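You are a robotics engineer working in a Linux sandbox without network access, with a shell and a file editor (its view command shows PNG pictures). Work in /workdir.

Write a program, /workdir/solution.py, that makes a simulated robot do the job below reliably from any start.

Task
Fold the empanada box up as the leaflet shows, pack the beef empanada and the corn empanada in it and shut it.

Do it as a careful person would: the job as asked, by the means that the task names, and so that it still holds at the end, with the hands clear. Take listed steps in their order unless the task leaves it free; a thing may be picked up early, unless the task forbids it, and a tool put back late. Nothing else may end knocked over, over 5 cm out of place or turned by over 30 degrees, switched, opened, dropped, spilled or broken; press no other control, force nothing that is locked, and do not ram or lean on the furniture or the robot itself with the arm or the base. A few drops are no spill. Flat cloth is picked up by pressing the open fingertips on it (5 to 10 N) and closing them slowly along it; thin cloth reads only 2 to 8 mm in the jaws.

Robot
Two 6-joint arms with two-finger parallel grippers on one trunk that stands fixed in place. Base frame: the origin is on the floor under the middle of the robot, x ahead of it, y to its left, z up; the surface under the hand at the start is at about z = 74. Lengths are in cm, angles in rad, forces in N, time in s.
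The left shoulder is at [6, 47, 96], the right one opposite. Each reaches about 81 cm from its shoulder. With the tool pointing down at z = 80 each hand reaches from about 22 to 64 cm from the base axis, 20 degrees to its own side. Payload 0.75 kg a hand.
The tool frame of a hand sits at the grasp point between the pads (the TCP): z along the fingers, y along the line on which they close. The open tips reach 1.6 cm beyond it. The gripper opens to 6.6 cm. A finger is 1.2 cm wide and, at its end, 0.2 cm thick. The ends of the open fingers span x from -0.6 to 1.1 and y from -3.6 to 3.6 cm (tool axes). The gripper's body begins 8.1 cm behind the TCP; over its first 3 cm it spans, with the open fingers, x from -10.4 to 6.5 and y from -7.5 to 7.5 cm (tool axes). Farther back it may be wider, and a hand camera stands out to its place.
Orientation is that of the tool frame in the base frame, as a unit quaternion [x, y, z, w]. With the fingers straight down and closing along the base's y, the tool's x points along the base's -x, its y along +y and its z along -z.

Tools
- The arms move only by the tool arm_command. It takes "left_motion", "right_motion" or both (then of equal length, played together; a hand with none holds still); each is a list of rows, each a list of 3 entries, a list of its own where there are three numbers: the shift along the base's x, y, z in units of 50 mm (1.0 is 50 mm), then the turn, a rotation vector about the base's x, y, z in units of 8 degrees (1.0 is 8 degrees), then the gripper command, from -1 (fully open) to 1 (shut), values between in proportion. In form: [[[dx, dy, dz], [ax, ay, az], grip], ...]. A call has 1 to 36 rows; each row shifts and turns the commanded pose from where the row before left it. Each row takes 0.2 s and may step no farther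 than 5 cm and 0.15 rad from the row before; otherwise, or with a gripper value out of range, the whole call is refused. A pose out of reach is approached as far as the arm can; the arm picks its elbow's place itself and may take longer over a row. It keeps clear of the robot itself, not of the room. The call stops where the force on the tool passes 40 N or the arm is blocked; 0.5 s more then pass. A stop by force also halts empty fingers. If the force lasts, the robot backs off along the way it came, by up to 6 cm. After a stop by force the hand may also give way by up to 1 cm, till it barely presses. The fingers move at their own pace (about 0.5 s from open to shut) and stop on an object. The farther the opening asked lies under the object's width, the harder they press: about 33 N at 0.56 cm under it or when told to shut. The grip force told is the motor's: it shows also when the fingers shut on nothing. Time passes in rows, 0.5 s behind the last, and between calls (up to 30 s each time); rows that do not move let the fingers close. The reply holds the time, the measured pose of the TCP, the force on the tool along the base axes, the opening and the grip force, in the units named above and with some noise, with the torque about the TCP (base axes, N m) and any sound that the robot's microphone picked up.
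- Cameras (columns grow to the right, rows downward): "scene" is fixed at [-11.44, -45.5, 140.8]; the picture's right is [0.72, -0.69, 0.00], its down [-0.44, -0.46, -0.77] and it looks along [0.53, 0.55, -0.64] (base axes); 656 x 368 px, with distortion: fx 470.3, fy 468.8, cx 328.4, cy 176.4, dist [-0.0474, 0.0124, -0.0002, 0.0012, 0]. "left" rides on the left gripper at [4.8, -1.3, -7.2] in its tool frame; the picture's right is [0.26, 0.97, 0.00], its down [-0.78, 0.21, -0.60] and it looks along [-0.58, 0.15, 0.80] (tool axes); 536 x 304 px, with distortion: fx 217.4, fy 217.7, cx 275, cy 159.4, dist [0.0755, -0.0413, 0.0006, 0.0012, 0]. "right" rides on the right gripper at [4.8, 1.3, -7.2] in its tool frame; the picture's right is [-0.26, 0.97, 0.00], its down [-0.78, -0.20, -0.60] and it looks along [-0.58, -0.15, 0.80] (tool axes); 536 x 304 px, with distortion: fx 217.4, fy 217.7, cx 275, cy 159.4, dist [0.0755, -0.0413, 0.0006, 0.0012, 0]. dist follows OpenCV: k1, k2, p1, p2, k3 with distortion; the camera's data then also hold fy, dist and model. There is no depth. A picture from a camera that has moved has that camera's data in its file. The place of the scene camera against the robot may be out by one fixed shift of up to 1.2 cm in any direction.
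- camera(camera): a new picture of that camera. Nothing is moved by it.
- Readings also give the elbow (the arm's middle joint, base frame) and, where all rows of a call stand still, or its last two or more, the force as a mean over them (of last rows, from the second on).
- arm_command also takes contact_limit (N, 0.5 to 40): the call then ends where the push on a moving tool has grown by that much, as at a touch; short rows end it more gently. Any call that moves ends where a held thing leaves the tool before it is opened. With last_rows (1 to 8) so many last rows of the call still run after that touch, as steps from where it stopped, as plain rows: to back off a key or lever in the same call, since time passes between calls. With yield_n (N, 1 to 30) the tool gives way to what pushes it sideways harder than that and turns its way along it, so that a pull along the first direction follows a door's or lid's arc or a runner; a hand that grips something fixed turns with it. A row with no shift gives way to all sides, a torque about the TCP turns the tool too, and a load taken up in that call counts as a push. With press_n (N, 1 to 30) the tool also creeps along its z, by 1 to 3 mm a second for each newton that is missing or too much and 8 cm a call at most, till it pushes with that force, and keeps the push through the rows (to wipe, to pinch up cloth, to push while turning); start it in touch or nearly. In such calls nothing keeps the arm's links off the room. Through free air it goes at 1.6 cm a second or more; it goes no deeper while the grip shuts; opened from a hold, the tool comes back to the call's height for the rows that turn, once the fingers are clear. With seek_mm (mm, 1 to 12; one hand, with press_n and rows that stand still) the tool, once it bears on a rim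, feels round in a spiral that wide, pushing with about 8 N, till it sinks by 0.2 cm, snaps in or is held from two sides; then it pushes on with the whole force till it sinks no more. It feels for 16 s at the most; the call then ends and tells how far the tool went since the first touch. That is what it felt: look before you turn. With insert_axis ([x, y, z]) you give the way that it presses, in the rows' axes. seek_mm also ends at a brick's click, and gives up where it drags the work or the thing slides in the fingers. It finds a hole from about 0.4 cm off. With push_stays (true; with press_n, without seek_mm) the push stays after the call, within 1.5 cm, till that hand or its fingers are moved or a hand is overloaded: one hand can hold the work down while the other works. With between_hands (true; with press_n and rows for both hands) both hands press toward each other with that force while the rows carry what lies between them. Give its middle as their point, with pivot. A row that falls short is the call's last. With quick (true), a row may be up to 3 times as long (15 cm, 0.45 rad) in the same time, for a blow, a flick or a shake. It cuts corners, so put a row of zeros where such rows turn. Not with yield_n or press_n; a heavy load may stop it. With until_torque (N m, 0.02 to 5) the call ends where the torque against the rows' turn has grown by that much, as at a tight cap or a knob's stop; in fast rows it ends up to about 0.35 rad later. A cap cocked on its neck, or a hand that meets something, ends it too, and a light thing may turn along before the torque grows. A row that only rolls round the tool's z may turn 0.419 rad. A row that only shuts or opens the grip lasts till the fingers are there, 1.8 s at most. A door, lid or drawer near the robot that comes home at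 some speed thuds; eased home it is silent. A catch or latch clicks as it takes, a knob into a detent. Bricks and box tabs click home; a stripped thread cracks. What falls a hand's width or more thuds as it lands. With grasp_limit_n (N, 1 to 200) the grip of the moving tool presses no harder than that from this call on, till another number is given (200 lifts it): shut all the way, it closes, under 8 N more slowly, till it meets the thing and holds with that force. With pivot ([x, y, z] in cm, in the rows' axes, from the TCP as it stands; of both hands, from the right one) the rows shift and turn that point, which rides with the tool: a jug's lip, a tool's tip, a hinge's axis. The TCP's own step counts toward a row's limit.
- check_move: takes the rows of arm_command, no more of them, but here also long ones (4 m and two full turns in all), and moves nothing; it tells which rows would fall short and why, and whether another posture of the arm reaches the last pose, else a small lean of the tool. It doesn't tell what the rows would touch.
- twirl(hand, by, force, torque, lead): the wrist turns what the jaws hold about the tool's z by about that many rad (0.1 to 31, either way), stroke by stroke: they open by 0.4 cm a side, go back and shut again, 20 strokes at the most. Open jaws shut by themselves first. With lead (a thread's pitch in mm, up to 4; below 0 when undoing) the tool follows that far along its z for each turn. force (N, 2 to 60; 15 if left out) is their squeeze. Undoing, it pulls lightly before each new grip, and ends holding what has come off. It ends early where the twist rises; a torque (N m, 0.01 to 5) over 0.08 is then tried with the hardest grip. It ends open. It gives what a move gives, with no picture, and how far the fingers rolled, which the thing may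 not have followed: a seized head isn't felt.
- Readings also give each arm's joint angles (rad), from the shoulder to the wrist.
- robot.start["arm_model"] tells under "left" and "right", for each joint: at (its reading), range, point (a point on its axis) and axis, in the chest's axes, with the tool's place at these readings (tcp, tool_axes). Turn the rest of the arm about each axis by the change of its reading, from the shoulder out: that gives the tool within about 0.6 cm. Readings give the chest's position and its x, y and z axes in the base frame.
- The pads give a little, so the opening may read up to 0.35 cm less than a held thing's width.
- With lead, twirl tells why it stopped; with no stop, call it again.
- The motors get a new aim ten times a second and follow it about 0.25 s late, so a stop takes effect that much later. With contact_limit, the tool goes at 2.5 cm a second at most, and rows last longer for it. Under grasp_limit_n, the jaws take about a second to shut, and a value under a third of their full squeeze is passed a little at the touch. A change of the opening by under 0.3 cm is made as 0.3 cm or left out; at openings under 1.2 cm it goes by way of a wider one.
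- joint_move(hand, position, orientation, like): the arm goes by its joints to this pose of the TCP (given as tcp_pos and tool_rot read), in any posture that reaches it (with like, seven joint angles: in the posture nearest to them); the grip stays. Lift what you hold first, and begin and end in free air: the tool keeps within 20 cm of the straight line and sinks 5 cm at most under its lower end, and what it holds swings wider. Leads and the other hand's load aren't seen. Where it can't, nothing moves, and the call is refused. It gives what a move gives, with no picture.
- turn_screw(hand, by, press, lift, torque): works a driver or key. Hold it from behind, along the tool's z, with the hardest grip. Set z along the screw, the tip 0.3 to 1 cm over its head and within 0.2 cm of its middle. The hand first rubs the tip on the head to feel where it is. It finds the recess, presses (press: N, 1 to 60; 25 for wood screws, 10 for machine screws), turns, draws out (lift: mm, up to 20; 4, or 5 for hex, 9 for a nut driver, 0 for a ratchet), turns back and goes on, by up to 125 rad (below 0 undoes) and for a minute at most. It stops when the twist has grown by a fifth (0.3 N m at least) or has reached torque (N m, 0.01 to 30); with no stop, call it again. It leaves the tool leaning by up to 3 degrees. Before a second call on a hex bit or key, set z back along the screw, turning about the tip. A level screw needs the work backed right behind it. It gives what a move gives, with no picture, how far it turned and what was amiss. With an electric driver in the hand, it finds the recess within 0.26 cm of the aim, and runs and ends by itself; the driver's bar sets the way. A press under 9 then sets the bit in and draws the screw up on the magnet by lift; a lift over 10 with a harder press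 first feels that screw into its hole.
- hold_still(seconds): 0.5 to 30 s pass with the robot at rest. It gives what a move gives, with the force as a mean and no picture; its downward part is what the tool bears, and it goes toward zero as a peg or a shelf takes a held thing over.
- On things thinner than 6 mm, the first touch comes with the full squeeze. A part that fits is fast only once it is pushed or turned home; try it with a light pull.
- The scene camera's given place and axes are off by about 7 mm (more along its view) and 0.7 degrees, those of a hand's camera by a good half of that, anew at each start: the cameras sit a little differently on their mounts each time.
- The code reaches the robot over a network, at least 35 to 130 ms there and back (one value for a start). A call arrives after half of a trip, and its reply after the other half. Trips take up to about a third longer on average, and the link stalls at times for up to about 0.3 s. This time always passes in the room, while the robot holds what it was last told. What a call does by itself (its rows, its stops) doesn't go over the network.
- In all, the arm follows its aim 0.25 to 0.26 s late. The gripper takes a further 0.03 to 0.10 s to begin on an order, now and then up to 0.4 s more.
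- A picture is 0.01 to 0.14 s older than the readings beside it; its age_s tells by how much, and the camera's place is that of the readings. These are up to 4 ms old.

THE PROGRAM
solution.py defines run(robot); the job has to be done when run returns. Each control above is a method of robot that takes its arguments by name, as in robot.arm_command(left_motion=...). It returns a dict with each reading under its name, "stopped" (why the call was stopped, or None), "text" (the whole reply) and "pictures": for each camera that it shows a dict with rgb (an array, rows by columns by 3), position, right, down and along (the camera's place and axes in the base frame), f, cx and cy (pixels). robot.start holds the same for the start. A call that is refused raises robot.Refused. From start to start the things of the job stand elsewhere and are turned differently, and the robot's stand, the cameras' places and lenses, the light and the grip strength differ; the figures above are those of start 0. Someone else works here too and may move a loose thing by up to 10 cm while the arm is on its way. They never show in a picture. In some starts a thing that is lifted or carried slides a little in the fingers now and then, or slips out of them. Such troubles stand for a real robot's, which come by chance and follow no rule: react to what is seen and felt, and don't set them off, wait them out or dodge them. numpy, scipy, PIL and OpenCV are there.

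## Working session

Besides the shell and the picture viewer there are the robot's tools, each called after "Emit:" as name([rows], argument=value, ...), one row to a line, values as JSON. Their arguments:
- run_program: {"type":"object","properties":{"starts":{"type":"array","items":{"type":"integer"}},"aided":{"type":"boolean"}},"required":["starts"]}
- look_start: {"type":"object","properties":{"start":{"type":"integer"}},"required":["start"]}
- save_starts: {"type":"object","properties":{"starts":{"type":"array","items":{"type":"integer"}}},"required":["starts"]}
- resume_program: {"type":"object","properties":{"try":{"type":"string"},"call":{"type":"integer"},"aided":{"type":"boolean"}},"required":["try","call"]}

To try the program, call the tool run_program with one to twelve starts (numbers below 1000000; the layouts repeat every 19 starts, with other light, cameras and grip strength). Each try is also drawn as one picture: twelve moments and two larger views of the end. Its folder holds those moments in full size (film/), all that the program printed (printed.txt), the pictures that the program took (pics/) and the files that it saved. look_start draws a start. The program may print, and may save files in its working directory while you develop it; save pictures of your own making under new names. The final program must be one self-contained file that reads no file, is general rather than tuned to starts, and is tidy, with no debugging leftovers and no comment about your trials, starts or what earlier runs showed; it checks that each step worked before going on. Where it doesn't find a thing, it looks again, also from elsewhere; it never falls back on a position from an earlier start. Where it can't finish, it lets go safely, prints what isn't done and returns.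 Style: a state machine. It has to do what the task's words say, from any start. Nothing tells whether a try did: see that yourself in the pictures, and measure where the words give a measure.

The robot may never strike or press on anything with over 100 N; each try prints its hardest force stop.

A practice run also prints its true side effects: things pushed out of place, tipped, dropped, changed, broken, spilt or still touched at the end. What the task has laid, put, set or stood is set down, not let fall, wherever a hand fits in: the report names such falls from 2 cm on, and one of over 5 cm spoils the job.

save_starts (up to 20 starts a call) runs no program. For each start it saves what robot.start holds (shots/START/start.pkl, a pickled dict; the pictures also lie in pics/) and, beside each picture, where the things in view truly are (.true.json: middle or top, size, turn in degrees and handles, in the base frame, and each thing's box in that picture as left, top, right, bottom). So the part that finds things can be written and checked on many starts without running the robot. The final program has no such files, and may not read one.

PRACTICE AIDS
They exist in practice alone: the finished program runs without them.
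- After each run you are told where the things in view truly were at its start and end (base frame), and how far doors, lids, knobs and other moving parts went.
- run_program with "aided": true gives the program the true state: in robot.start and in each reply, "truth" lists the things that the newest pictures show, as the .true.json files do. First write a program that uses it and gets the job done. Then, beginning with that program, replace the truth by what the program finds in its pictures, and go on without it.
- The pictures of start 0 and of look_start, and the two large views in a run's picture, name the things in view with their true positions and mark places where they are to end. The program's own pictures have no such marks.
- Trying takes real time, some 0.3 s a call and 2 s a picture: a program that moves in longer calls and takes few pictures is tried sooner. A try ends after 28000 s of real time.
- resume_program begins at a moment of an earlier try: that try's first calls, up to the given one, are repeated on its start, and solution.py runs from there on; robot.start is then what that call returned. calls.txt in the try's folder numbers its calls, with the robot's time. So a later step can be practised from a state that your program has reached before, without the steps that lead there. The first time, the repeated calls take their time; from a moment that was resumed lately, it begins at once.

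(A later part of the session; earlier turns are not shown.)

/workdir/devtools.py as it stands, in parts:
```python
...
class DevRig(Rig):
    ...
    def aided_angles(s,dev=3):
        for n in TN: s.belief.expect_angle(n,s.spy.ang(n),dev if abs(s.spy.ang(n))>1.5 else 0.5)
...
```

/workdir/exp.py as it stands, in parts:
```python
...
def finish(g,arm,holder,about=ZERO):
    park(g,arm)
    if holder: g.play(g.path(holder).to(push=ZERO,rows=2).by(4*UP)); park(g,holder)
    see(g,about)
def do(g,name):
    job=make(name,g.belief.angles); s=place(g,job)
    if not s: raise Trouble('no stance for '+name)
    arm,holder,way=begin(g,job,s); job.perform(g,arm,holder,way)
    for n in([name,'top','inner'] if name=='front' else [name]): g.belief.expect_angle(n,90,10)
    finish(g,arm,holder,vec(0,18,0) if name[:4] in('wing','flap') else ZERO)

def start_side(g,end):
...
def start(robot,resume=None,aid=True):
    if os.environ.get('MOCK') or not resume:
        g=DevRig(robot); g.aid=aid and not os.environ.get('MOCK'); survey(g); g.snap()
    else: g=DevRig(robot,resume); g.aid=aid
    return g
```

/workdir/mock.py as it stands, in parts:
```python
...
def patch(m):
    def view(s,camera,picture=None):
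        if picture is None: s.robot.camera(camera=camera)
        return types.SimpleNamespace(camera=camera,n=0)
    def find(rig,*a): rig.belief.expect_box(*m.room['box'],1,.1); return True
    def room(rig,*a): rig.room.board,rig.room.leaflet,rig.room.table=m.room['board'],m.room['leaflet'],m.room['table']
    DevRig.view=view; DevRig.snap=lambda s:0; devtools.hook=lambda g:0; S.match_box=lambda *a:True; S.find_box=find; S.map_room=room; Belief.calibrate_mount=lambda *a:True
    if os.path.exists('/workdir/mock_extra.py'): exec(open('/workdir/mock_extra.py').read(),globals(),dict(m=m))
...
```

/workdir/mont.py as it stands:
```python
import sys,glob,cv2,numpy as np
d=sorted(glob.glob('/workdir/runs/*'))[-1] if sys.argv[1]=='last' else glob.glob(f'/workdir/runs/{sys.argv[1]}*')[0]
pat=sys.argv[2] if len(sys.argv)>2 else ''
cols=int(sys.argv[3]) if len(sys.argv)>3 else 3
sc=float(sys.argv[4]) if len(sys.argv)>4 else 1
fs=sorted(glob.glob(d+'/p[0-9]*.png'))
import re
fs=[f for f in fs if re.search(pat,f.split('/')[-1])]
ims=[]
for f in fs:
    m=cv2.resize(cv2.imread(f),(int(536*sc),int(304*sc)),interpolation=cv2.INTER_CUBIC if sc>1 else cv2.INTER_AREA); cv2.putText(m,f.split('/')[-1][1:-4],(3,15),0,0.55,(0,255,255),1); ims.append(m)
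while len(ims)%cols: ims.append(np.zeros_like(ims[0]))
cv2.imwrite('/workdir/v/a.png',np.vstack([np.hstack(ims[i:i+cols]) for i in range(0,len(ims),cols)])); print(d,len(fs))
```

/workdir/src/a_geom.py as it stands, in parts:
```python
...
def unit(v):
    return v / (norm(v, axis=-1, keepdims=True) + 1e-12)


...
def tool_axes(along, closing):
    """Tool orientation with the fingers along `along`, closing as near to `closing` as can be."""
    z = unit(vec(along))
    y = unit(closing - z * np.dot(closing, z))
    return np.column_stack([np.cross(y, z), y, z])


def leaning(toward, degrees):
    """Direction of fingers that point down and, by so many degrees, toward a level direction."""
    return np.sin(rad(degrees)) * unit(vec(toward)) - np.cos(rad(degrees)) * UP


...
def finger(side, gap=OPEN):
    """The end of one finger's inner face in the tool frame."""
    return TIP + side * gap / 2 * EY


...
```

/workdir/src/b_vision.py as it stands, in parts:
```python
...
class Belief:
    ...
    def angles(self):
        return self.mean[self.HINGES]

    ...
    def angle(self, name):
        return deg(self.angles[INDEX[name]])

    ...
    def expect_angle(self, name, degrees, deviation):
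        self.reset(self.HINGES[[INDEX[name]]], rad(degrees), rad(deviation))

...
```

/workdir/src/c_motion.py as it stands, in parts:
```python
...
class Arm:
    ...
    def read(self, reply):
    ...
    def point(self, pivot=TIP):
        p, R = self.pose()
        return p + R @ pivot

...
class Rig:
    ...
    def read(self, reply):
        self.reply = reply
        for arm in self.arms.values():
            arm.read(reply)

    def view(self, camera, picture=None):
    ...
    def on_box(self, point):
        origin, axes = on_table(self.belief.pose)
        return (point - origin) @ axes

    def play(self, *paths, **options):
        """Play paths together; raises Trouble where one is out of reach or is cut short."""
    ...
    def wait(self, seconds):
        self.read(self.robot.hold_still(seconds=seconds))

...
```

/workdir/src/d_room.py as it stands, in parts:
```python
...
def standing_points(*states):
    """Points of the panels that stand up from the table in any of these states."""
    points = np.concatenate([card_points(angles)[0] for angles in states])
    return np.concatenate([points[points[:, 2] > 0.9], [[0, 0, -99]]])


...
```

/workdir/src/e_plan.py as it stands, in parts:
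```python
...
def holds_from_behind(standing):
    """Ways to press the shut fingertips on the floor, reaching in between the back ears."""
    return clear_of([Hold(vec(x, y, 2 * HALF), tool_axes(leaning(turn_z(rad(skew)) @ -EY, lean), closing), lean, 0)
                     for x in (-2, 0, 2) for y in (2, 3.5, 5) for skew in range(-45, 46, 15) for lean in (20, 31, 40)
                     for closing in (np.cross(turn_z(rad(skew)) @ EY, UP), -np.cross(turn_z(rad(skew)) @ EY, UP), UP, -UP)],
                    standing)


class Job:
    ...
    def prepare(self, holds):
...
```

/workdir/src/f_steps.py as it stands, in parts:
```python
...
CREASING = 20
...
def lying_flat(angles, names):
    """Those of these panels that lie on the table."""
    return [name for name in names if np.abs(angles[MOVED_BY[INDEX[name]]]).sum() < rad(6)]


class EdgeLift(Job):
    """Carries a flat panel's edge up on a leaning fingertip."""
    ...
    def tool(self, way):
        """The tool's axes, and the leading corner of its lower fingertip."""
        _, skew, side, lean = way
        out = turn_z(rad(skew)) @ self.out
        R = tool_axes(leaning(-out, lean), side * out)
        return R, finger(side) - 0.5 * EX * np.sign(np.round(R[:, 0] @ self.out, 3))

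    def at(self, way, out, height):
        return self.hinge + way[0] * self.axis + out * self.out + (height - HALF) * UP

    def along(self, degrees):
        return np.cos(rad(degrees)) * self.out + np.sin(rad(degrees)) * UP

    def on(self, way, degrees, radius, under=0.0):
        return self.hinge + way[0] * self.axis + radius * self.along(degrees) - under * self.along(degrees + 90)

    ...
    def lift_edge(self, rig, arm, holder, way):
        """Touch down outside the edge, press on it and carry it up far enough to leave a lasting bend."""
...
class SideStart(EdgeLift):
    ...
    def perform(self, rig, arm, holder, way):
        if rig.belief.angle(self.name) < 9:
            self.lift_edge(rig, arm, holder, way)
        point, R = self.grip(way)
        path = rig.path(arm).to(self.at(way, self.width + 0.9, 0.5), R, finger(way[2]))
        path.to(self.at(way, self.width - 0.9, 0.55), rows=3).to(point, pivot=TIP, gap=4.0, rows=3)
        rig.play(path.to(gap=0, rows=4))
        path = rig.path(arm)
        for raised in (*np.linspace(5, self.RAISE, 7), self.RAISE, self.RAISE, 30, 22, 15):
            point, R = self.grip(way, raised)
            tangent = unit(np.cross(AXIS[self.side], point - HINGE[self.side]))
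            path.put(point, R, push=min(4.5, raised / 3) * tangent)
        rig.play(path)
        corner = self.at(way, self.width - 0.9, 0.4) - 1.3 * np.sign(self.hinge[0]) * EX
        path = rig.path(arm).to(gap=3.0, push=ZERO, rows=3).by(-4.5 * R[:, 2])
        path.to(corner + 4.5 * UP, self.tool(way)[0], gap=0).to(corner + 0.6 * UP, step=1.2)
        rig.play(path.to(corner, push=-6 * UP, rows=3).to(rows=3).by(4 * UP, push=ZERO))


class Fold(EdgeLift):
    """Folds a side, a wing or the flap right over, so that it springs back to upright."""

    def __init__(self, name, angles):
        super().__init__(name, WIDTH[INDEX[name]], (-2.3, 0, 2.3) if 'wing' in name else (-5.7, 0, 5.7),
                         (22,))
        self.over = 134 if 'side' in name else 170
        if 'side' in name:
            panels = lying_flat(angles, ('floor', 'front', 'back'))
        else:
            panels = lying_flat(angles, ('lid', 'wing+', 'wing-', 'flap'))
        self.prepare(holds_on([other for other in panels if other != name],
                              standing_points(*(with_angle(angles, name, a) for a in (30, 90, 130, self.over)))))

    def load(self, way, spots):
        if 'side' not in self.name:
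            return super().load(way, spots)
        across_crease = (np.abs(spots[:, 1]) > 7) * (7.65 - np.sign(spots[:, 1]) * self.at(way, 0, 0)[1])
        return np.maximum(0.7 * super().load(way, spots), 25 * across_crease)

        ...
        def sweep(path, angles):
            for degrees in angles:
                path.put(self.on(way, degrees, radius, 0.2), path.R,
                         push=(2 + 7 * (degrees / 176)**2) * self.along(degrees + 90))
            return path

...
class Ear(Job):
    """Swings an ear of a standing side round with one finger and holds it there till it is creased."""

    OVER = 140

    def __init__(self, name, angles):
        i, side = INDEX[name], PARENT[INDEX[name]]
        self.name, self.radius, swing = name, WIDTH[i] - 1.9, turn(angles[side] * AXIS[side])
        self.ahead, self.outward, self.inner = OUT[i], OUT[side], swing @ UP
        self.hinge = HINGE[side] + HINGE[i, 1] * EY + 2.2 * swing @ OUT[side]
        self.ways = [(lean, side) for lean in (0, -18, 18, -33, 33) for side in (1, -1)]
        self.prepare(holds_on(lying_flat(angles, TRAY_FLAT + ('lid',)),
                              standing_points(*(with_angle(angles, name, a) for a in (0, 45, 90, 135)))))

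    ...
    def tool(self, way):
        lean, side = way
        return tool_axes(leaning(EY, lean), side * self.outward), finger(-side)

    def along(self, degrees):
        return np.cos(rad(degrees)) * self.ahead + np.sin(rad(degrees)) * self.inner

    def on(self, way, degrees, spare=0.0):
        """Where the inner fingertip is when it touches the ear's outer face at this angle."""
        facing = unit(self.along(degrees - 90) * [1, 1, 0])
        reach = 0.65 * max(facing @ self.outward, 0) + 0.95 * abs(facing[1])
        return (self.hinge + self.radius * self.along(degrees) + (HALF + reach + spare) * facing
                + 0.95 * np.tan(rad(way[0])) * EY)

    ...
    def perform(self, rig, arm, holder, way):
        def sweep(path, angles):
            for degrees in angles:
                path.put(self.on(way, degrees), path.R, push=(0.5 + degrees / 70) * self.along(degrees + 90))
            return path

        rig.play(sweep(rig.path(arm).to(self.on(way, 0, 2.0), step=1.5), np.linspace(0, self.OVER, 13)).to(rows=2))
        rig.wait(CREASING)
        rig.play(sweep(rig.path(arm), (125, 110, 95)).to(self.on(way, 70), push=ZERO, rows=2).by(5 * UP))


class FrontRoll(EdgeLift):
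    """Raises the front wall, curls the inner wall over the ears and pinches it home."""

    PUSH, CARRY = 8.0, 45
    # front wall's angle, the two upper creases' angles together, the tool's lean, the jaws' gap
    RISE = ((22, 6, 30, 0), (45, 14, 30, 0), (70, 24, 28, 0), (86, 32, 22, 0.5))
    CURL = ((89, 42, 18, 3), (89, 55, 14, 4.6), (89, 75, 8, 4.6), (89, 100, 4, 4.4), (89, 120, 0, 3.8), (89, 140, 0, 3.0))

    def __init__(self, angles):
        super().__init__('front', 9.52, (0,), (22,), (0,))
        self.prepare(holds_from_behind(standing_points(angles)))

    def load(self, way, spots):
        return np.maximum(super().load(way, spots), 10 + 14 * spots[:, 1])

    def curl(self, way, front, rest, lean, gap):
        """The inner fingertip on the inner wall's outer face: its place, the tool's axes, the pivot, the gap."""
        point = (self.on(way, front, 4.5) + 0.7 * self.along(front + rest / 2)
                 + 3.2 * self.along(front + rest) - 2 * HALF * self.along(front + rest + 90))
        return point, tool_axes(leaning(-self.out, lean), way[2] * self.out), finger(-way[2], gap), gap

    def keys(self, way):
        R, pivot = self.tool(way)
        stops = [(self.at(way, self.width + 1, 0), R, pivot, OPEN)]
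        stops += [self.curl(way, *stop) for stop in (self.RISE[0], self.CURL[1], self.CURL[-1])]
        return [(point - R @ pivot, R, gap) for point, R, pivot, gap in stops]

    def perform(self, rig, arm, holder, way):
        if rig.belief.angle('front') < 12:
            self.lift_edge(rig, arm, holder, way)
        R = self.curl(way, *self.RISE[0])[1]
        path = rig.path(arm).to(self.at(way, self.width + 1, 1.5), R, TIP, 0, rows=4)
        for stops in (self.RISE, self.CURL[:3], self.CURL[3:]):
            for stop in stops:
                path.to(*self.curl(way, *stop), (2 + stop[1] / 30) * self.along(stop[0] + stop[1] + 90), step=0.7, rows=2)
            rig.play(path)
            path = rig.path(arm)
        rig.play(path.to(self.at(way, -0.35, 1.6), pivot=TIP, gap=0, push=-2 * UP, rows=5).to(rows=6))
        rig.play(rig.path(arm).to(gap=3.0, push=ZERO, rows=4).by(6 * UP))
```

```bash
cd /workdir && ./ll 200 | grep -v 'finish'
```

```text
/workdir/runs/030_start0
MOVE left [8.2, 3.5, 1.8] False [41.5, 22.4, 177.3] -> [35.5, 16.4, 167.3] 5
194 look l ok 56/51 d[0.12, -0.09],0.2 err[0.3, 0.1],1 | 41.3,22.2,177 S+=75 S-=56 Ef+=90 Ef-=85 Eb+=85 Eb-=86 | 
195 move_box |l e[0.31,-0.1,-0.03] 0.4 F[1,-1,4] o0.18/32 | 41.1,22.3,177 S+=90
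196 move_box |l e[-0.16,-0.03,0.1] 0.4 F[-2,3,2] o0.18/33 | 35.1,16.3,168 S+=89
197 move_box |l e[0.32,0.03,0.06] 0.1 F[-0,0,-2] | 35.1,16.3,168 S+=81
200 look l ok 199/232 d[-0.29, -0.06],0.3 err[0.1, 0.0],-0 | 35.1,16.3,168  | 
JOB front 0.88 left (0, 0, 1, 22) hold [0.0, 3.5, 0.3] 40 [0.0, -0.6, -0.8]
203 begin |r e[0.29,0.35,0.03] 1.4 F[1,5,24] | 35.1,16.3,168 
205 look l ok 57/72 d[0.05, 0.07],-0.0 err[0.2, 0.1],-0 | 35.1,16.3,168  | 
206 lift_edge |l e[0.43,-0,-0.05] 0.3 F[1,-0,8] | 35.1,16.3,168 
207 lift_edge |l e[1.1,1.92,-0.11] 2.8 F[-0,-1,-3] |r e[0.29,0.34,0.02] 1.6 F[-0,7,25] | 35.1,16.3,168 T=9 I=-1.4
208 lift_edge |l e[0.49,0.08,-0.06] 0.4 F[1,-1,2] |r e[0.28,0.31,0.03] 1.6 F[1,5,27] | 35.1,16.3,168 
209 perform |l e[0.64,0.77,-0.03] 0.8 F[4,-0,1] o0.6/0 | 35.1,16.4,168 T=10 I=-0.6
210 perform |l e[0.75,0.32,-0.28] 0.7 F[4,-2,1] o4.6/0 | 35.1,16.4,168 
211 perform |l e[0.44,-1.69,-0.39] 2.3 F[-1,1,2] o2.99/0 | 35.1,16.4,168 
212 perform |l e[0.27,-0.44,-0.19] 0.8 F[-0,-0,2] | 35.1,16.4,168 
213 perform |l e[0.23,0.11,-0.15] 0.2 F[0,-0,-2] o2.99/0 | 35.1,16.4,168 
218 look l ok 128/139 d[0.31, 0.39],-0.2 err[0.3, 0.2],0 | 35.3,16.6,167  | 
```

```bash
cd /workdir
cat > solution.py <<'E'
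import sys; sys.path.insert(0,'/workdir')
from exp import *
def run(robot):
    g=start(robot,('030',205))
    score,hand,way,hold=g.mem['s']; arm,holder=g.arms[hand],g.arms[OTHER[hand]]
    j=EdgeLift('top',5.02,(0,),(22,)); P=7
    landing=j.at(way,j.width+0.6,0)
    g.play(g.path(arm).to(landing+0.7*UP).to(landing,push=-4*UP,step=0.25).to(rows=1))
    level=g.on_box(arm.point(arm.pivot))[2]*UP
    g.play(g.path(arm).to(j.at(way,j.width,0)+level,push=-P*j.out-2*UP,rows=6),g.path(holder).to(rows=2).to(push=2*j.out-23*UP,rows=4))
    hs=np.concatenate([np.arange(1,7)*0.07,np.arange(0.8,8,0.4)])
    for part in [hs[:7]]+[hs[k:k+2] for k in range(7,len(hs),2)]:
        path=g.path(arm)
        for h in part:
            d=deg(h/j.width); path.put(j.on(way,d,j.width,HALF)+level,path.R,push=-P*j.along(d)+min(P/4,6*h-2)*j.along(d+90))
        g.play(path,tag=f'd{d:.0f}')
    g.play(g.path(arm).to(j.on(way,50,j.width+2.5),push=ZERO,rows=5))
E
```

```text
(no output)
```

Emit:
resume_program(try="030_start0", call=205, aided=true)

```text
start 0: the program ran to its end; ended at 705 s after 13 calls; force stops 0; side effects: ebox is still touched; picture: runs/031_start0/film.png
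truly, at the start (base frame, cm): empanada box middle [41.8, 21.8, 74.1], turned 164.0 degrees; beef empanada middle [34.4, -21.6, 76.1], turned 32.0 degrees; empanada box inside top [41.7, 21.7, 74.3], turned 164.0 degrees; corn empanada middle [38.7, -30.7, 76.1], turned 17.0 degrees; serving board middle [36.5, -26.1, 74.4], turned 25.0 degrees; empanada box lid flap middle [34.0, -5.3, 74.1], turned to 0.0 degrees (shut 90.0, open 0.0); empanada box left lid wing middle [45.4, 0.4, 74.1], turned to 0.0 degrees (shut 90.0, open 0.0); empanada box lid middle [36.5, 3.3, 74.1], turned to 0.0 degrees (shut 90.0, open 0.0); empanada box right back ear middle [29.1, 15.2, 74.1], turned to 0.0 degrees (shut 90.0, open 0.0); empanada box back wall middle [39.1, 12.3, 74.1], turned to -0.0 degrees (shut 90.0, open 0.0); empanada box right lid wing middle [27.3, 5.6, 74.1], turned to 0.0 degrees (shut 90.0, open 0.0); empanada box right side middle [31.8, 24.7, 74.1], turned to 0.0 degrees (shut 90.0, open 0.0); empanada box left back ear middle [49.1, 9.5, 74.1], turned to 0.0 degrees (shut 90.0, open 0.0); empanada box left side middle [51.8, 19.0, 74.1], turned to 0.0 degrees (shut 90.0, open 0.0); empanada box front wall middle [44.5, 31.4, 74.1], turned to -0.0 degrees (shut 90.0, open 0.0); empanada box right front ear middle [34.6, 34.5, 74.1], turned to -0.0 degrees (shut 90.0, open 0.0)
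truly, at the end (base frame, cm): empanada box middle [35.1, 16.3, 74.1], turned 168.0 degrees; empanada box inside top [35.1, 16.2, 74.3], turned 168.0 degrees; corn empanada middle [38.7, -30.7, 76.1], turned 17.0 degrees; empanada box back wall middle [33.0, 6.7, 74.2], turned to 0.0 degrees (shut 90.0, open 0.0); empanada box right back ear middle [27.6, 10.3, 76.8], turned to 85.0 degrees (shut 90.0, open 0.0); empanada box inner wall middle [38.3, 30.5, 75.9], turned to 0.1 degrees (shut 90.0, open 0.0); empanada box left back ear middle [40.7, 7.4, 77.4], turned to 85.9 degrees (shut 90.0, open 0.0); empanada box wall top middle [37.8, 28.5, 74.4], turned to 35.3 degrees (shut 90.0, open 0.0); empanada box right side middle [26.8, 18.2, 76.4], turned to 80.8 degrees (shut 90.0, open 0.0); empanada box front wall middle [37.3, 26.0, 74.2], turned to 1.0 degrees (shut 90.0, open 0.0); empanada box right front ear middle [31.2, 24.7, 76.8], turned to 89.6 degrees (shut 90.0, open 0.0); empanada box left front ear middle [43.7, 22.2, 77.6], turned to 84.6 degrees (shut 90.0, open 0.0); empanada box left side middle [44.3, 14.3, 76.0], turned to 55.6 degrees (shut 90.0, open 0.0); empanada box lid middle [30.9, -2.5, 74.2], turned to -0.0 degrees (shut 90.0, open 0.0); empanada box right lid wing middle [21.7, -0.8, 74.2], turned to 0.2 degrees (shut 90.0, open 0.0); empanada box left lid wing middle [40.1, -4.8, 74.2], turned to 0.1 degrees (shut 90.0, open 0.0)
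truly, parts that move: empanada box lid flap turns from 90 (shut) to 0 (open) degrees: 0 at the start, 0 to 0.1 on the way, 0.1 at the end; empanada box left lid wing turns from 90 (shut) to 0 (open) degrees: 0 at the start, 0 to 0.1 on the way, 0.1 at the end; empanada box lid turns from 90 (shut) to 0 (open) degrees: 0 at the start, -0.1 to 0 on the way, -0 at the end; empanada box right back ear turns from 90 (shut) to 0 (open) degrees: 0 at the start, 0 to 85 on the way, 85 at the end; empanada box back wall turns from 90 (shut) to 0 (open) degrees: -0 at the start, -0 to -0 on the way, 0 at the end; empanada box right lid wing turns from 90 (shut) to 0 (open) degrees: 0 at the start, 0 to 0.2 on the way, 0.2 at the end; empanada box right side turns from 90 (shut) to 0 (open) degrees: 0 at the start, 0 to 89.7 on the way, 80.8 at the end; empanada box left back ear turns from 90 (shut) to 0 (open) degrees: 0 at the start, 0 to 86 on the way, 85.9 at the end
```

```bash
cd /workdir && ./ll 200 | grep -v 'finish'
```

```text
/workdir/runs/031_start0
206 run |l e[0.48,-0.01,-0.06] 0.4 F[1,-1,5] | 35.1,16.3,168 S+=81 S-=56 Ef+=90 Ef-=85 Eb+=85 Eb-=86
207 run |l e[0.52,0.09,0.01] 0.4 F[4,-11,6] |r e[0.26,0.34,0.02] 1.4 F[2,12,28] | 35.1,16.3,168 
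208 d9 |l e[0.53,0.1,0.16] 0.7 F[-0,-12,-3] | 35.1,16.3,168 F=3.4 T=3.0 I=2.5
209 d18 |l e[0.52,0.08,0.06] 0.7 F[1,-11,-2] | 35.1,16.3,168 F=4.1 T=6 I=6
210 d27 |l e[0.53,0.02,-0.02] 0.6 F[1,-11,-2] | 35.1,16.3,168 F=4.8 T=10 I=10
211 d37 |l e[0.51,-0.14,-0.04] 0.6 F[2,-10,-2] | 35.1,16.3,168 F=6 T=13 I=12
212 d46 |l e[0.54,-0.28,-0.05] 0.5 F[3,-11,1] | 35.1,16.3,168 F=7 T=18 I=14
213 d55 |l e[0.52,0.19,0] 0.8 F[1,-6,1] | 35.1,16.3,168 F=0.9 T=42 I=15
214 d64 |l e[0.54,0.37,0.05] 1.0 F[1,-5,1] | 35.1,16.3,168 F=0 T=54
215 d73 |l e[0.55,0.26,-0.05] 0.6 F[-0,-4,0] | 35.1,16.3,168 T=63 I=14
216 d82 |l e[0.53,0.08,-0.1] 0.7 F[0,-3,1] | 35.1,16.3,168 T=70 I=13
217 d87 |l e[0.53,-0.02,-0.07] 0.6 F[3,-3,2] | 35.1,16.3,168 T=74
218 run |l e[0.32,0.06,-0.01] 0.5 F[-4,1,-2] | 35.1,16.3,168 F=1.0 T=35 I=0
```

```bash
cd /workdir
python3 - <<'E'
s=open('src/f_steps.py').read()
s=s[:s.index("class FrontRoll")]+'''class FrontRoll(EdgeLift):
    """Bends the inner wall up, raises the front wall by it, curls it over the ears and pinches it home."""

    PUSH, CARRY = 7.0, 65
    # the inner fingertip's way: how far inside the front crease and how high, the tool's lean, the jaws' gap
    RISE = ((-10.8, 0.9, 38, 0), (-7.7, 0.9, 38, 0), (-6.7, 2.9, 38, 0), (-5.0, 5.3, 36, 0), (-2.5, 6.9, 30, 0),
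            (0.0, 7.4, 24, 0))
    CURL = ((1.6, 7.2, 18, 2), (2.7, 6.5, 13, 4.4), (3.3, 5.5, 8, 4.6), (3.4, 4.4, 4, 4.6), (3.3, 3.2, 0, 4.4),
            (2.8, 2.0, 0, 3.6))

    def __init__(self, angles):
        super().__init__('top', 5.02, (0,), (22,), (0,))
        self.prepare(holds_from_behind(standing_points(angles)))

    def load(self, way, spots):
        return np.maximum(super().load(way, spots), 10 + 14 * spots[:, 1])

    def stop(self, way, inside, height, lean, gap):
        return (vec(0, HINGE[INDEX['front'], 1] + inside, height),
                tool_axes(leaning(EY, lean), way[2] * self.out), finger(-way[2], gap), gap)

    def keys(self, way):
        R, pivot = self.tool(way)
        stops = [(self.at(way, self.width + 1, 0), R, pivot, OPEN)]
        stops += [self.stop(way, *stop) for stop in (self.RISE[0], self.CURL[1], self.CURL[-1])]
        return [(point - R @ pivot, R, gap) for point, R, pivot, gap in stops]

    def perform(self, rig, arm, holder, way):
        if rig.belief.angle('front') + rig.belief.angle('top') + rig.belief.angle('inner') < 20:
            self.lift_edge(rig, arm, holder, way)
        point, R, pivot, gap = self.stop(way, *self.RISE[0])
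        path = rig.path(arm).to(point + UP, R, pivot, gap, rows=4).to(point)
        for stops in (self.RISE[1:4], self.RISE[4:], self.CURL[:2], self.CURL[2:4], self.CURL[4:]):
            for stop in stops:
                after, R, pivot, gap = self.stop(way, *stop)
                path.to(after, R, pivot, gap, (2 if stop in self.RISE else 5) * unit(after - point), step=0.7, rows=2)
                point = after
            rig.play(path)
            path = rig.path(arm)
        rig.play(path.to(self.stop(way, 0.35, 1.6, 0, 0)[0], pivot=TIP, gap=0, push=-2 * UP, rows=5).to(rows=6))
        rig.play(rig.path(arm).to(gap=3.0, push=ZERO, rows=4).by(6 * UP))
'''
open('src/f_steps.py','w').write(s)
E
cat > solution.py <<'E'
import sys; sys.path.insert(0,'/workdir')
from exp import *
def run(robot):
    g=start(robot,('031',218)); g.aided_angles()
    score,hand,way,hold=g.mem['s']; arm,holder=g.arms[hand],g.arms[OTHER[hand]]
    j=FrontRoll(g.belief.angles); j.perform(g,arm,holder,way); g.view('left'); finish(g,arm,holder)
E
```

```text
(no output)
```

Emit:
resume_program(try="031_start0", call=218, aided=true)

```text
start 0: the program ran to its end; ended at 735 s after 13 calls; force stops 0; side effects: none; picture: runs/032_start0/film.png
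truly, at the start (base frame, cm): empanada box middle [41.8, 21.8, 74.1], turned 164.0 degrees; beef empanada middle [34.4, -21.6, 76.1], turned 32.0 degrees; empanada box inside top [41.7, 21.7, 74.3], turned 164.0 degrees; corn empanada middle [38.7, -30.7, 76.1], turned 17.0 degrees; serving board middle [36.5, -26.1, 74.4], turned 25.0 degrees; empanada box lid flap middle [34.0, -5.3, 74.1], turned to 0.0 degrees (shut 90.0, open 0.0); empanada box left lid wing middle [45.4, 0.4, 74.1], turned to 0.0 degrees (shut 90.0, open 0.0); empanada box lid middle [36.5, 3.3, 74.1], turned to 0.0 degrees (shut 90.0, open 0.0); empanada box right back ear middle [29.1, 15.2, 74.1], turned to 0.0 degrees (shut 90.0, open 0.0); empanada box back wall middle [39.1, 12.3, 74.1], turned to -0.0 degrees (shut 90.0, open 0.0); empanada box right lid wing middle [27.3, 5.6, 74.1], turned to 0.0 degrees (shut 90.0, open 0.0); empanada box right side middle [31.8, 24.7, 74.1], turned to 0.0 degrees (shut 90.0, open 0.0); empanada box left back ear middle [49.1, 9.5, 74.1], turned to 0.0 degrees (shut 90.0, open 0.0); empanada box left side middle [51.8, 19.0, 74.1], turned to 0.0 degrees (shut 90.0, open 0.0); empanada box front wall middle [44.5, 31.4, 74.1], turned to -0.0 degrees (shut 90.0, open 0.0); empanada box right front ear middle [34.6, 34.5, 74.1], turned to -0.0 degrees (shut 90.0, open 0.0)
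truly, at the end (base frame, cm): empanada box middle [35.3, 16.6, 74.2], turned 167.0 degrees; beef empanada middle [34.4, -21.6, 76.1], turned 32.0 degrees; empanada box inside top [35.2, 16.4, 74.3], turned 167.0 degrees; corn empanada middle [38.7, -30.7, 76.1], turned 17.0 degrees; empanada box right front ear middle [31.3, 25.0, 76.8], turned to 89.6 degrees (shut 90.0, open 0.0); empanada box right side middle [27.0, 18.5, 76.4], turned to 80.8 degrees (shut 90.0, open 0.0); empanada box left front ear middle [43.8, 22.5, 77.6], turned to 84.6 degrees (shut 90.0, open 0.0); empanada box right back ear middle [27.8, 10.5, 76.8], turned to 85.0 degrees (shut 90.0, open 0.0); empanada box front wall middle [37.4, 26.3, 74.2], turned to 0.1 degrees (shut 90.0, open 0.0); empanada box inner wall middle [38.4, 30.8, 75.8], turned to -0.2 degrees (shut 90.0, open 0.0); empanada box wall top middle [38.0, 28.8, 74.4], turned to 35.5 degrees (shut 90.0, open 0.0); empanada box left side middle [44.5, 14.6, 76.0], turned to 55.6 degrees (shut 90.0, open 0.0); empanada box left back ear middle [40.8, 7.7, 77.4], turned to 85.9 degrees (shut 90.0, open 0.0); empanada box back wall middle [33.1, 6.9, 74.2], turned to 0.0 degrees (shut 90.0, open 0.0); empanada box lid middle [31.1, -2.3, 74.2], turned to -0.0 degrees (shut 90.0, open 0.0); empanada box right lid wing middle [21.8, -0.5, 74.2], turned to 0.2 degrees (shut 90.0, open 0.0)
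truly, parts that move: empanada box lid flap turns from 90 (shut) to 0 (open) degrees: 0 at the start, 0 to 0.1 on the way, 0.1 at the end; empanada box left lid wing turns from 90 (shut) to 0 (open) degrees: 0 at the start, 0 to 0.1 on the way, 0.1 at the end; empanada box lid turns from 90 (shut) to 0 (open) degrees: 0 at the start, 0 to 0 on the way, -0 at the end; empanada box right back ear turns from 90 (shut) to 0 (open) degrees: 0 at the start, 0 to 85 on the way, 85 at the end; empanada box back wall turns from 90 (shut) to 0 (open) degrees: -0 at the start, -0 to -0 on the way, 0 at the end; empanada box right lid wing turns from 90 (shut) to 0 (open) degrees: 0 at the start, 0 to 0.2 on the way, 0.2 at the end; empanada box right side turns from 90 (shut) to 0 (open) degrees: 0 at the start, 0 to 80.8 on the way, 80.8 at the end; empanada box left back ear turns from 90 (shut) to 0 (open) degrees: 0 at the start, 0 to 85.9 on the way, 85.9 at the end
```

```bash
cd /workdir && ./ll 200 | grep -v 'finish'; python3 mont.py last '' 2 1.2
```

```text
/workdir/runs/032_start0
219 perform |l e[0.32,0.02,0.16] 0.2 F[-4,-2,-4] | 35.1,16.4,168 F=14 T=65 I=7 S+=81 S-=56 Ef+=90 Ef-=85 Eb+=85 Eb-=86
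220 perform |l e[0.45,0.55,0.12] 0.8 F[1,-1,-2] | 35.1,16.4,168 F=0 T=36 I=0
221 perform |l e[0.77,1.14,-0.08] 1.0 F[4,-2,1] o4.39/0 | 35.1,16.4,168 
222 perform |l e[0.64,-0.02,-0.39] 0.5 F[3,-2,2] o4.71/0 | 35.1,16.4,168 
223 perform |l e[0.58,-0.67,-0.42] 1.2 F[0,1,2] o3.59/0 | 35.1,16.4,168 
224 perform |l e[0.42,-0.09,-0.27] 0.4 F[-1,1,1] | 35.1,16.4,168 
225 perform |l e[0.2,0.12,0.07] 0.3 F[-0,-1,-2] o2.99/0 | 35.1,16.4,168 
231 look l ok 125/137 d[0.26, 0.39],-0.1 err[0.2, 0.2],1 | 35.3,16.6,167  | 
/workdir/runs/032_start0 2
```

```bash
cd /workdir && python3 - <<'E'
s=open('src/f_steps.py').read()
old=s[s.index("    RISE = ("):s.index("    def __init__(self, angles):\n        super().__init__('top'")]
new='''    RISE = ((-10.8, 0.9, 38, 0), (-7.0, 0.9, 38, 0), (-5.4, 1.6, 38, 0), (-4.6, 3.2, 38, 0), (-3.4, 4.7, 35, 0),
            (-1.7, 5.8, 30, 0), (0.1, 6.3, 24, 0))
    CURL = ((1.6, 6.3, 18, 2), (2.7, 5.9, 13, 4.4), (3.3, 5.2, 8, 4.6), (3.4, 4.3, 4, 4.6), (3.3, 3.2, 0, 4.4),
            (2.8, 2.0, 0, 3.6))

'''
s=s.replace(old,new)
s=s.replace("for stops in (self.RISE[1:4], self.RISE[4:], self.CURL[:2], self.CURL[2:4], self.CURL[4:]):","for stops in [[stop] for stop in self.RISE[1:] + self.CURL]:")
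open('src/f_steps.py','w').write(s)
E
```

```text
(no output)
```

Emit:
resume_program(try="031_start0", call=218, aided=true)

```text
start 0: the program crashed; ended at 719 s after 12 calls; force stops 1, the hardest at 53 N; side effects: ebox is still touched; ebox roll is still touched; ebox inner is still touched; picture: runs/033_start0/film.png
truly, at the start (base frame, cm): empanada box middle [41.8, 21.8, 74.1], turned 164.0 degrees; beef empanada middle [34.4, -21.6, 76.1], turned 32.0 degrees; empanada box inside top [41.7, 21.7, 74.3], turned 164.0 degrees; corn empanada middle [38.7, -30.7, 76.1], turned 17.0 degrees; serving board middle [36.5, -26.1, 74.4], turned 25.0 degrees; empanada box lid flap middle [34.0, -5.3, 74.1], turned to 0.0 degrees (shut 90.0, open 0.0); empanada box left lid wing middle [45.4, 0.4, 74.1], turned to 0.0 degrees (shut 90.0, open 0.0); empanada box lid middle [36.5, 3.3, 74.1], turned to 0.0 degrees (shut 90.0, open 0.0); empanada box right back ear middle [29.1, 15.2, 74.1], turned to 0.0 degrees (shut 90.0, open 0.0); empanada box back wall middle [39.1, 12.3, 74.1], turned to -0.0 degrees (shut 90.0, open 0.0); empanada box right lid wing middle [27.3, 5.6, 74.1], turned to 0.0 degrees (shut 90.0, open 0.0); empanada box right side middle [31.8, 24.7, 74.1], turned to 0.0 degrees (shut 90.0, open 0.0); empanada box left back ear middle [49.1, 9.5, 74.1], turned to 0.0 degrees (shut 90.0, open 0.0); empanada box left side middle [51.8, 19.0, 74.1], turned to 0.0 degrees (shut 90.0, open 0.0); empanada box front wall middle [44.5, 31.4, 74.1], turned to -0.0 degrees (shut 90.0, open 0.0); empanada box right front ear middle [34.6, 34.5, 74.1], turned to -0.0 degrees (shut 90.0, open 0.0)
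truly, at the end (base frame, cm): empanada box middle [35.1, 16.4, 74.1], turned 168.0 degrees; empanada box inside top [35.1, 16.2, 74.3], turned 168.0 degrees; corn empanada middle [38.7, -30.7, 76.1], turned 17.0 degrees; empanada box inner wall middle [36.2, 21.1, 78.9], turned to 29.1 degrees (shut 90.0, open 0.0); empanada box wall top middle [36.7, 23.6, 78.8], turned to 62.3 degrees (shut 90.0, open 0.0); empanada box front wall middle [36.8, 23.9, 76.4], turned to 89.8 degrees (shut 90.0, open 0.0); empanada box back wall middle [33.0, 6.7, 74.2], turned to 0.0 degrees (shut 90.0, open 0.0); empanada box right back ear middle [27.8, 10.3, 76.6], turned to 85.0 degrees (shut 90.0, open 0.0); empanada box right front ear middle [31.1, 24.1, 76.7], turned to 102.8 degrees (shut 90.0, open 0.0); empanada box left back ear middle [39.5, 7.7, 76.9], turned to 85.9 degrees (shut 90.0, open 0.0); empanada box left front ear middle [43.3, 19.5, 76.6], turned to 151.9 degrees (shut 90.0, open 0.0); empanada box right side middle [27.0, 18.2, 76.4], turned to 84.2 degrees (shut 90.0, open 0.0); empanada box left side middle [43.6, 14.5, 76.4], turned to 78.3 degrees (shut 90.0, open 0.0); empanada box lid middle [31.0, -2.5, 74.1], turned to -0.0 degrees (shut 90.0, open 0.0); empanada box right lid wing middle [21.7, -0.7, 74.2], turned to 0.2 degrees (shut 90.0, open 0.0); empanada box left lid wing middle [40.1, -4.8, 74.2], turned to 0.1 degrees (shut 90.0, open 0.0)
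truly, parts that move: empanada box lid flap turns from 90 (shut) to 0 (open) degrees: 0 at the start, 0 to 0 on the way, 0 at the end; empanada box left lid wing turns from 90 (shut) to 0 (open) degrees: 0 at the start, 0 to 0.1 on the way, 0.1 at the end; empanada box lid turns from 90 (shut) to 0 (open) degrees: 0 at the start, 0 to 0 on the way, -0 at the end; empanada box right back ear turns from 90 (shut) to 0 (open) degrees: 0 at the start, 0 to 85 on the way, 85 at the end; empanada box back wall turns from 90 (shut) to 0 (open) degrees: -0 at the start, -0 to -0 on the way, 0 at the end; empanada box right lid wing turns from 90 (shut) to 0 (open) degrees: 0 at the start, 0 to 0.2 on the way, 0.2 at the end; empanada box right side turns from 90 (shut) to 0 (open) degrees: 0 at the start, 0 to 84.4 on the way, 84.2 at the end; empanada box left back ear turns from 90 (shut) to 0 (open) degrees: 0 at the start, 0 to 85.9 on the way, 85.9 at the end
Traceback (most recent call last):
  File "solution.py", line 6, in run
    j=FrontRoll(g.belief.angles); j.perform(g,arm,holder,way); g.view('left'); finish(g,arm,holder)
                                  ~~~~~~~~~^^^^^^^^^^^^^^^^^^
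  File "/workdir/src/f_steps.py", line 248, in perform
    rig.play(path)
    ~~~~~~~~^^^^^^
  File "/workdir/devtools.py", line 56, in play
    if err: raise err
            ^^^^^^^^^
  File "/workdir/devtools.py", line 47, in play
    try: super().play(*paths,**kw)
         ~~~~~~~~~~~~^^^^^^^^^^^^^
  File "/workdir/src/c_motion.py", line 170, in play
    raise Trouble(self.reply['stopped'] or 'a move fell short')
sol.Trouble: stopped in row 2 (left hand): the force on the tool passed its limit at 53 N (the readings are from after the stop); the commanded pose is now the measured one
```

```bash
cd /workdir && ./ll 200 | grep -v 'finish'; python3 mont.py last '' 2 1.2
```

```text
/workdir/runs/033_start0
219 perform |l e[0.34,0.4,0.32] 0.6 F[-3,-3,-2] | 35.1,16.4,168 F=2.1 T=51 I=4.3 S+=81 S-=56 Ef+=90 Ef-=85 Eb+=85 Eb-=86
220 perform |l e[0.45,0.25,0.24] 0.6 F[-4,-4,-2] | 35.1,16.4,168 F=6 T=62 I=7
221 perform |l e[0.43,-0.1,0.01] 0.4 F[-3,-3,-6] | 35.1,16.4,168 F=21 T=56 I=4.3
222 perform |l e[0.4,-0.16,0.07] 0.2 F[-3,-4,-2] | 35.1,16.4,168 F=38 T=57
223 perform |l e[0.24,0.1,0.11] 0.3 F[1,-2,-3] | 35.1,16.4,168 F=56 T=59 I=4.6
224 perform |l e[0.35,0.15,0.15] 0.4 F[-0,-3,-1] | 35.1,16.4,168 F=73 T=56 Ef-=92
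225 perform |l e[0.45,1.09,0.23] 0.9 F[2,-3,3] o2.0/0 | 35.1,16.4,168 F=90 T=54 I=4.4 S-=58 Ef+=97 Ef-=116
226 perform |l e[0.53,1.26,0.33] 1.3 F[5,-2,5] o4.39/0 | 35.1,16.4,168 F=92 T=59 I=9 S+=82 S-=61 Ef+=104 Ef-=127
227 perform |l e[0.5,0.81,0.38] 0.8 F[7,-5,12] o4.68/0 | 35.1,16.4,168 I=19 S-=66 Ef+=105 Ef-=137
228 perform |l e[0.5,0.7,0.75] 1.0 F[8,-2,18] o4.71/0 | 35.1,16.4,168 T=57 I=30 S+=83 S-=73 Ef-=148
229 perform |l e[0.46,0.88,1.62] 1.3 F[19,-6,34] o4.37/0 | 35.1,16.4,168 T=56 I=35 S+=84 S-=79 Ef-=155
230 perform |l e[-0,0,0] 0.0 F[2,3,6] o4.89/1 | 35.1,16.4,168 F=91 T=60 I=31 S-=80 Ef-=154 stopped in row 2 (left hand): the force on the tool passed its limit at 53 N (the readings are from after the stop); the commanded pose is 
    try: super().play(*paths,**kw)
         ~~~~~~~~~~~~^^^^^^^^^^^^^
  File "/workdir/src/c_motion.py", line 170, in play
    raise Trouble(self.reply['stopped'] or 'a move fell short')
sol.Trouble: stopped in row 2 (left hand): the force on the tool passed its limit at 53 N (the readings are from after the stop); the commanded pose is now the measured oneTraceback (most recent call last):
  File "/workdir/mont.py", line 13, in <module>
    cv2.imwrite('/workdir/v/a.png',np.vstack([np.hstack(ims[i:i+cols]) for i in range(0,len(ims),cols)])); print(d,len(fs))
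                                   ~~~~~~~~~^^^^^^^^^^^^^^^^^^^^^^^^^^^^^^^^^^^^^^^^^^^^^^^^^^^^^^^^^^^^
    return _nx.concatenate(arrs, 0, dtype=dtype, casting=casting)
           ~~~~~~~~~~~~~~~^^^^^^^^^^^^^^^^^^^^^^^^^^^^^^^^^^^^^^^
ValueError: need at least one array to concatenate
```

```bash
cd /workdir
python3 - <<'E'
s=open('src/f_steps.py').read()
old=s[s.index("        corner = self.at(way, self.width - 0.9, 0.4)"):s.index("class Fold")]
new='''        inward = -0.8 * np.sign(self.hinge[0]) * EX
        path = rig.path(arm).to(gap=3.0, push=ZERO, rows=3).by(-4.5 * R[:, 2])
        path.to(self.at(way, 2.8, 5) + inward, self.tool(way)[0], gap=0).to(self.at(way, 3.0, 1.6) + inward, step=1.2)
        rig.play(path.to(self.at(way, 3.7, 0.35) + inward, push=-7 * UP, rows=4).to(rows=2))
        rig.wait(CREASING / 2)
        rig.play(rig.path(arm).by(4 * UP, push=ZERO))


'''
s=s.replace(old,new)
s=s.replace("""            panels = lying_flat(angles, ('floor', 'front', 'back'))
""","""            panels = lying_flat(angles, ('floor', 'front', 'back', 'lid'))
            self.bent_end = np.sign(angles[INDEX['back ear' + name[-1]]] - angles[INDEX['front ear' + name[-1]]])
""")
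old=s[s.index("        across_crease = "):s.index("    def keys(self, way):\n        R, pivot = self.tool(way)\n        points = (self.at(way, self.width + 0.8, 0)")]
new='''        y, pushed = spots[:, 1], self.at(way, 0, 0)[1]
        tipping = np.select([y > 12.15, y > 7.65, y < -7.65], [12.15 - pushed, 7.65 - pushed, pushed + 7.65])
        pinning_ear = (y * self.bent_end > 1) & (y < 13)
        return np.max([0.7 * super().load(way, spots), 10 * tipping, 100 * pinning_ear], 0)

'''
s=s.replace(old,new)
s=s.replace("OVER = 140","OVER = 122").replace("sweep(rig.path(arm), (125, 110, 95)).to(self.on(way, 70), push=ZERO, rows=2)","sweep(rig.path(arm), (110, 95, 80)).to(self.on(way, 58), push=ZERO, rows=2)")
s=s.replace("for a in (0, 45, 90, 135)","for a in (0, 45, 90, 125)")
s=s.replace("self.over = 134 if","self.over = 136 if")
s=s.replace("for stops in [[stop] for stop in self.RISE[1:] + self.CURL]:","for stops in [self.RISE[1:]] + [[stop] for stop in self.CURL]:")
open('src/f_steps.py','w').write(s)
s=open('exp.py').read()
s=s.replace("g.belief.expect_angle(n,90,10)","g.belief.expect_angle(n,74 if 'ear' in n else 81 if 'side' in n else 90,10)")
open('exp.py','w').write(s)
E
cat > solution.py <<'E'
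import sys; sys.path.insert(0,'/workdir')
from exp import *
def run(robot):
    g=start(robot,('020',26))
    for e in '+-': start_side(g,e); do(g,'side'+e)
    for n in('front ear-','back ear-','back ear+','front ear+','front'): do(g,n)
E
sed -i 's/    DevRig.view=view;/    DevRig.view=view; Rig.hide_hands=lambda *a:0;/' mock.py; python3 mock.py 0; grep 'JOB\|MOVE' /tmp/mock/0/log.txt
```

```text
0 ok 479s 217c 39p cpu12 M r1.0 M l0.8 M r1.0 M l0.8 l0.6 l0.9 M l0.9 l0.5 M l0.9
MOVE left [-0.0, 5.0, 0.3] True [41.8, 21.8, 164.0] -> [41.8, 17.8, 164.0] 3
JOB back ear+ 1.00 right (0, 0, -1, 14) hold [3.3, 2.1, 0.3] 40 [0.6, 0.3, -0.8]
MOVE left [-0.0, 7.9, 0.3] True [41.8, 17.8, 164.0] -> [44.8, 19.8, 164.0] 3
JOB side+ 0.86 left (-5.7, 0, -1, 22) hold [-3.3, 13.7, 0.3] 40 [-0.0, -0.6, -0.8]
MOVE left [8.2, 3.5, 1.8] False [44.8, 19.8, 164.0] -> [37.3, 17.8, 164.0] 6
JOB back ear- 1.00 right (0, 0, 1, 26) hold [-3.3, 2.1, 0.3] 40 [0.0, 0.6, -0.8]
MOVE left [8.2, 3.5, 1.8] False [37.3, 17.8, 164.0] -> [38.8, 23.8, 184.0] 4
JOB side- 0.86 left (5.7, 30, 1, 22) hold [3.3, 13.7, 0.3] 40 [-0.0, -0.6, -0.8]
JOB front ear- 0.63 left (0, 1) hold [-0.0, 13.7, 0.3] 31 [-0.3, -0.4, -0.9]
JOB back ear- 0.99 left (0, -1) hold [-0.0, 19.5, 0.3] -18 [-0.3, -0.2, -1.0]
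MOVE left [8.2, 3.5, 1.8] False [38.8, 23.8, 184.0] -> [41.8, 25.8, 184.0] 3
JOB back ear+ 0.98 left (0, 1) hold [3.3, 22.4, 0.3] -18 [-0.0, -0.3, -1.0]
JOB front ear+ 0.56 left (0, 1) hold [3.3, 16.6, 0.3] 31 [-0.4, -0.3, -0.9]
MOVE left [8.2, 3.5, 1.8] False [41.8, 25.8, 184.0] -> [34.3, 17.8, 174.0] 6
JOB top 0.94 left (0, 0, 1, 22) hold [2.0, 3.5, 0.3] 40 [0.0, -0.6, -0.8]
```

Emit:
resume_program(try="020_start0", call=26, aided=true)

```text
start 0: the program crashed; ended at 724 s after 194 calls; force stops 0; side effects: ebox is still touched; picture: runs/034_start0/film.png
truly, at the start (base frame, cm): empanada box middle [41.8, 21.8, 74.1], turned 164.0 degrees; beef empanada middle [34.4, -21.6, 76.1], turned 32.0 degrees; empanada box inside top [41.7, 21.7, 74.3], turned 164.0 degrees; corn empanada middle [38.7, -30.7, 76.1], turned 17.0 degrees; serving board middle [36.5, -26.1, 74.4], turned 25.0 degrees; empanada box lid flap middle [34.0, -5.3, 74.1], turned to 0.0 degrees (shut 90.0, open 0.0); empanada box left lid wing middle [45.4, 0.4, 74.1], turned to 0.0 degrees (shut 90.0, open 0.0); empanada box lid middle [36.5, 3.3, 74.1], turned to 0.0 degrees (shut 90.0, open 0.0); empanada box right back ear middle [29.1, 15.2, 74.1], turned to 0.0 degrees (shut 90.0, open 0.0); empanada box back wall middle [39.1, 12.3, 74.1], turned to -0.0 degrees (shut 90.0, open 0.0); empanada box right lid wing middle [27.3, 5.6, 74.1], turned to 0.0 degrees (shut 90.0, open 0.0); empanada box right side middle [31.8, 24.7, 74.1], turned to 0.0 degrees (shut 90.0, open 0.0); empanada box left back ear middle [49.1, 9.5, 74.1], turned to 0.0 degrees (shut 90.0, open 0.0); empanada box left side middle [51.8, 19.0, 74.1], turned to 0.0 degrees (shut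 90.0, open 0.0); empanada box front wall middle [44.5, 31.4, 74.1], turned to -0.0 degrees (shut 90.0, open 0.0); empanada box right front ear middle [34.6, 34.5, 74.1], turned to -0.0 degrees (shut 90.0, open 0.0)
truly, at the end (base frame, cm): empanada box middle [33.6, 16.9, 74.1], turned 173.0 degrees; empanada box inside top [33.6, 16.7, 74.3], turned 173.0 degrees; corn empanada middle [38.7, -30.7, 76.1], turned 17.0 degrees; empanada box inner wall middle [35.4, 31.8, 75.3], turned to 2.1 degrees (shut 90.0, open 0.0); empanada box back wall middle [32.4, 7.1, 74.2], turned to 0.0 degrees (shut 90.0, open 0.0); empanada box wall top middle [35.1, 29.3, 74.8], turned to 2.1 degrees (shut 90.0, open 0.0); empanada box left back ear middle [39.4, 8.5, 77.2], turned to 82.2 degrees (shut 90.0, open 0.0); empanada box front wall middle [34.8, 26.8, 74.4], turned to 7.5 degrees (shut 90.0, open 0.0); empanada box left side middle [42.6, 15.8, 76.2], turned to 65.1 degrees (shut 90.0, open 0.0); empanada box right back ear middle [22.1, 8.4, 74.5], turned to 6.0 degrees (shut 90.0, open 0.0); empanada box right side middle [23.2, 18.2, 74.2], turned to 1.3 degrees (shut 90.0, open 0.0); empanada box left front ear middle [42.4, 25.7, 76.8], turned to 32.9 degrees (shut 90.0, open 0.0); empanada box right front ear middle [24.5, 28.3, 74.2], turned to 1.0 degrees (shut 90.0, open 0.0); empanada box lid middle [31.3, -2.3, 74.2], turned to -0.0 degrees (shut 90.0, open 0.0); empanada box right lid wing middle [21.9, -1.4, 74.2], turned to 0.2 degrees (shut 90.0, open 0.0); empanada box left lid wing middle [40.6, -3.7, 74.2], turned to 0.2 degrees (shut 90.0, open 0.0)
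truly, parts that move: empanada box lid flap turns from 90 (shut) to 0 (open) degrees: 0 at the start, 0 to 0.1 on the way, 0.1 at the end; empanada box left lid wing turns from 90 (shut) to 0 (open) degrees: 0 at the start, 0 to 0.2 on the way, 0.2 at the end; empanada box lid turns from 90 (shut) to 0 (open) degrees: 0 at the start, -0.1 to 6.1 on the way, -0 at the end; empanada box right back ear turns from 90 (shut) to 0 (open) degrees: 0 at the start, 0 to 6 on the way, 6 at the end; empanada box back wall turns from 90 (shut) to 0 (open) degrees: -0 at the start, -2.2 to 0.9 on the way, 0 at the end; empanada box right lid wing turns from 90 (shut) to 0 (open) degrees: 0 at the start, 0 to 0.2 on the way, 0.2 at the end; empanada box right side turns from 90 (shut) to 0 (open) degrees: 0 at the start, -0.1 to 1.3 on the way, 1.3 at the end; empanada box left back ear turns from 90 (shut) to 0 (open) degrees: 0 at the start, -1.2 to 138.1 on the way, 82.2 at the end
Traceback (most recent call last):
  File "solution.py", line 6, in run
    for n in('front ear-','back ear-','back ear+','front ear+','front'): do(g,n)
                                                                         ~~^^^^^
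  File "/workdir/exp.py", line 36, in do
    arm,holder,way=begin(g,job,s); job.perform(g,arm,holder,way)
                                   ~~~~~~~~~~~^^^^^^^^^^^^^^^^^^
  File "/workdir/src/f_steps.py", line 253, in perform
    rig.play(path)
    ~~~~~~~~^^^^^^
  File "/workdir/devtools.py", line 56, in play
    if err: raise err
            ^^^^^^^^^
  File "/workdir/devtools.py", line 47, in play
    try: super().play(*paths,**kw)
         ~~~~~~~~~~~~^^^^^^^^^^^^^
  File "/workdir/src/c_motion.py", line 170, in play
    raise Trouble(self.reply['stopped'] or 'a move fell short')
sol.Trouble: stopped in row 5 (left hand): the held thing left the tool; the commanded pose is now the measured one
```

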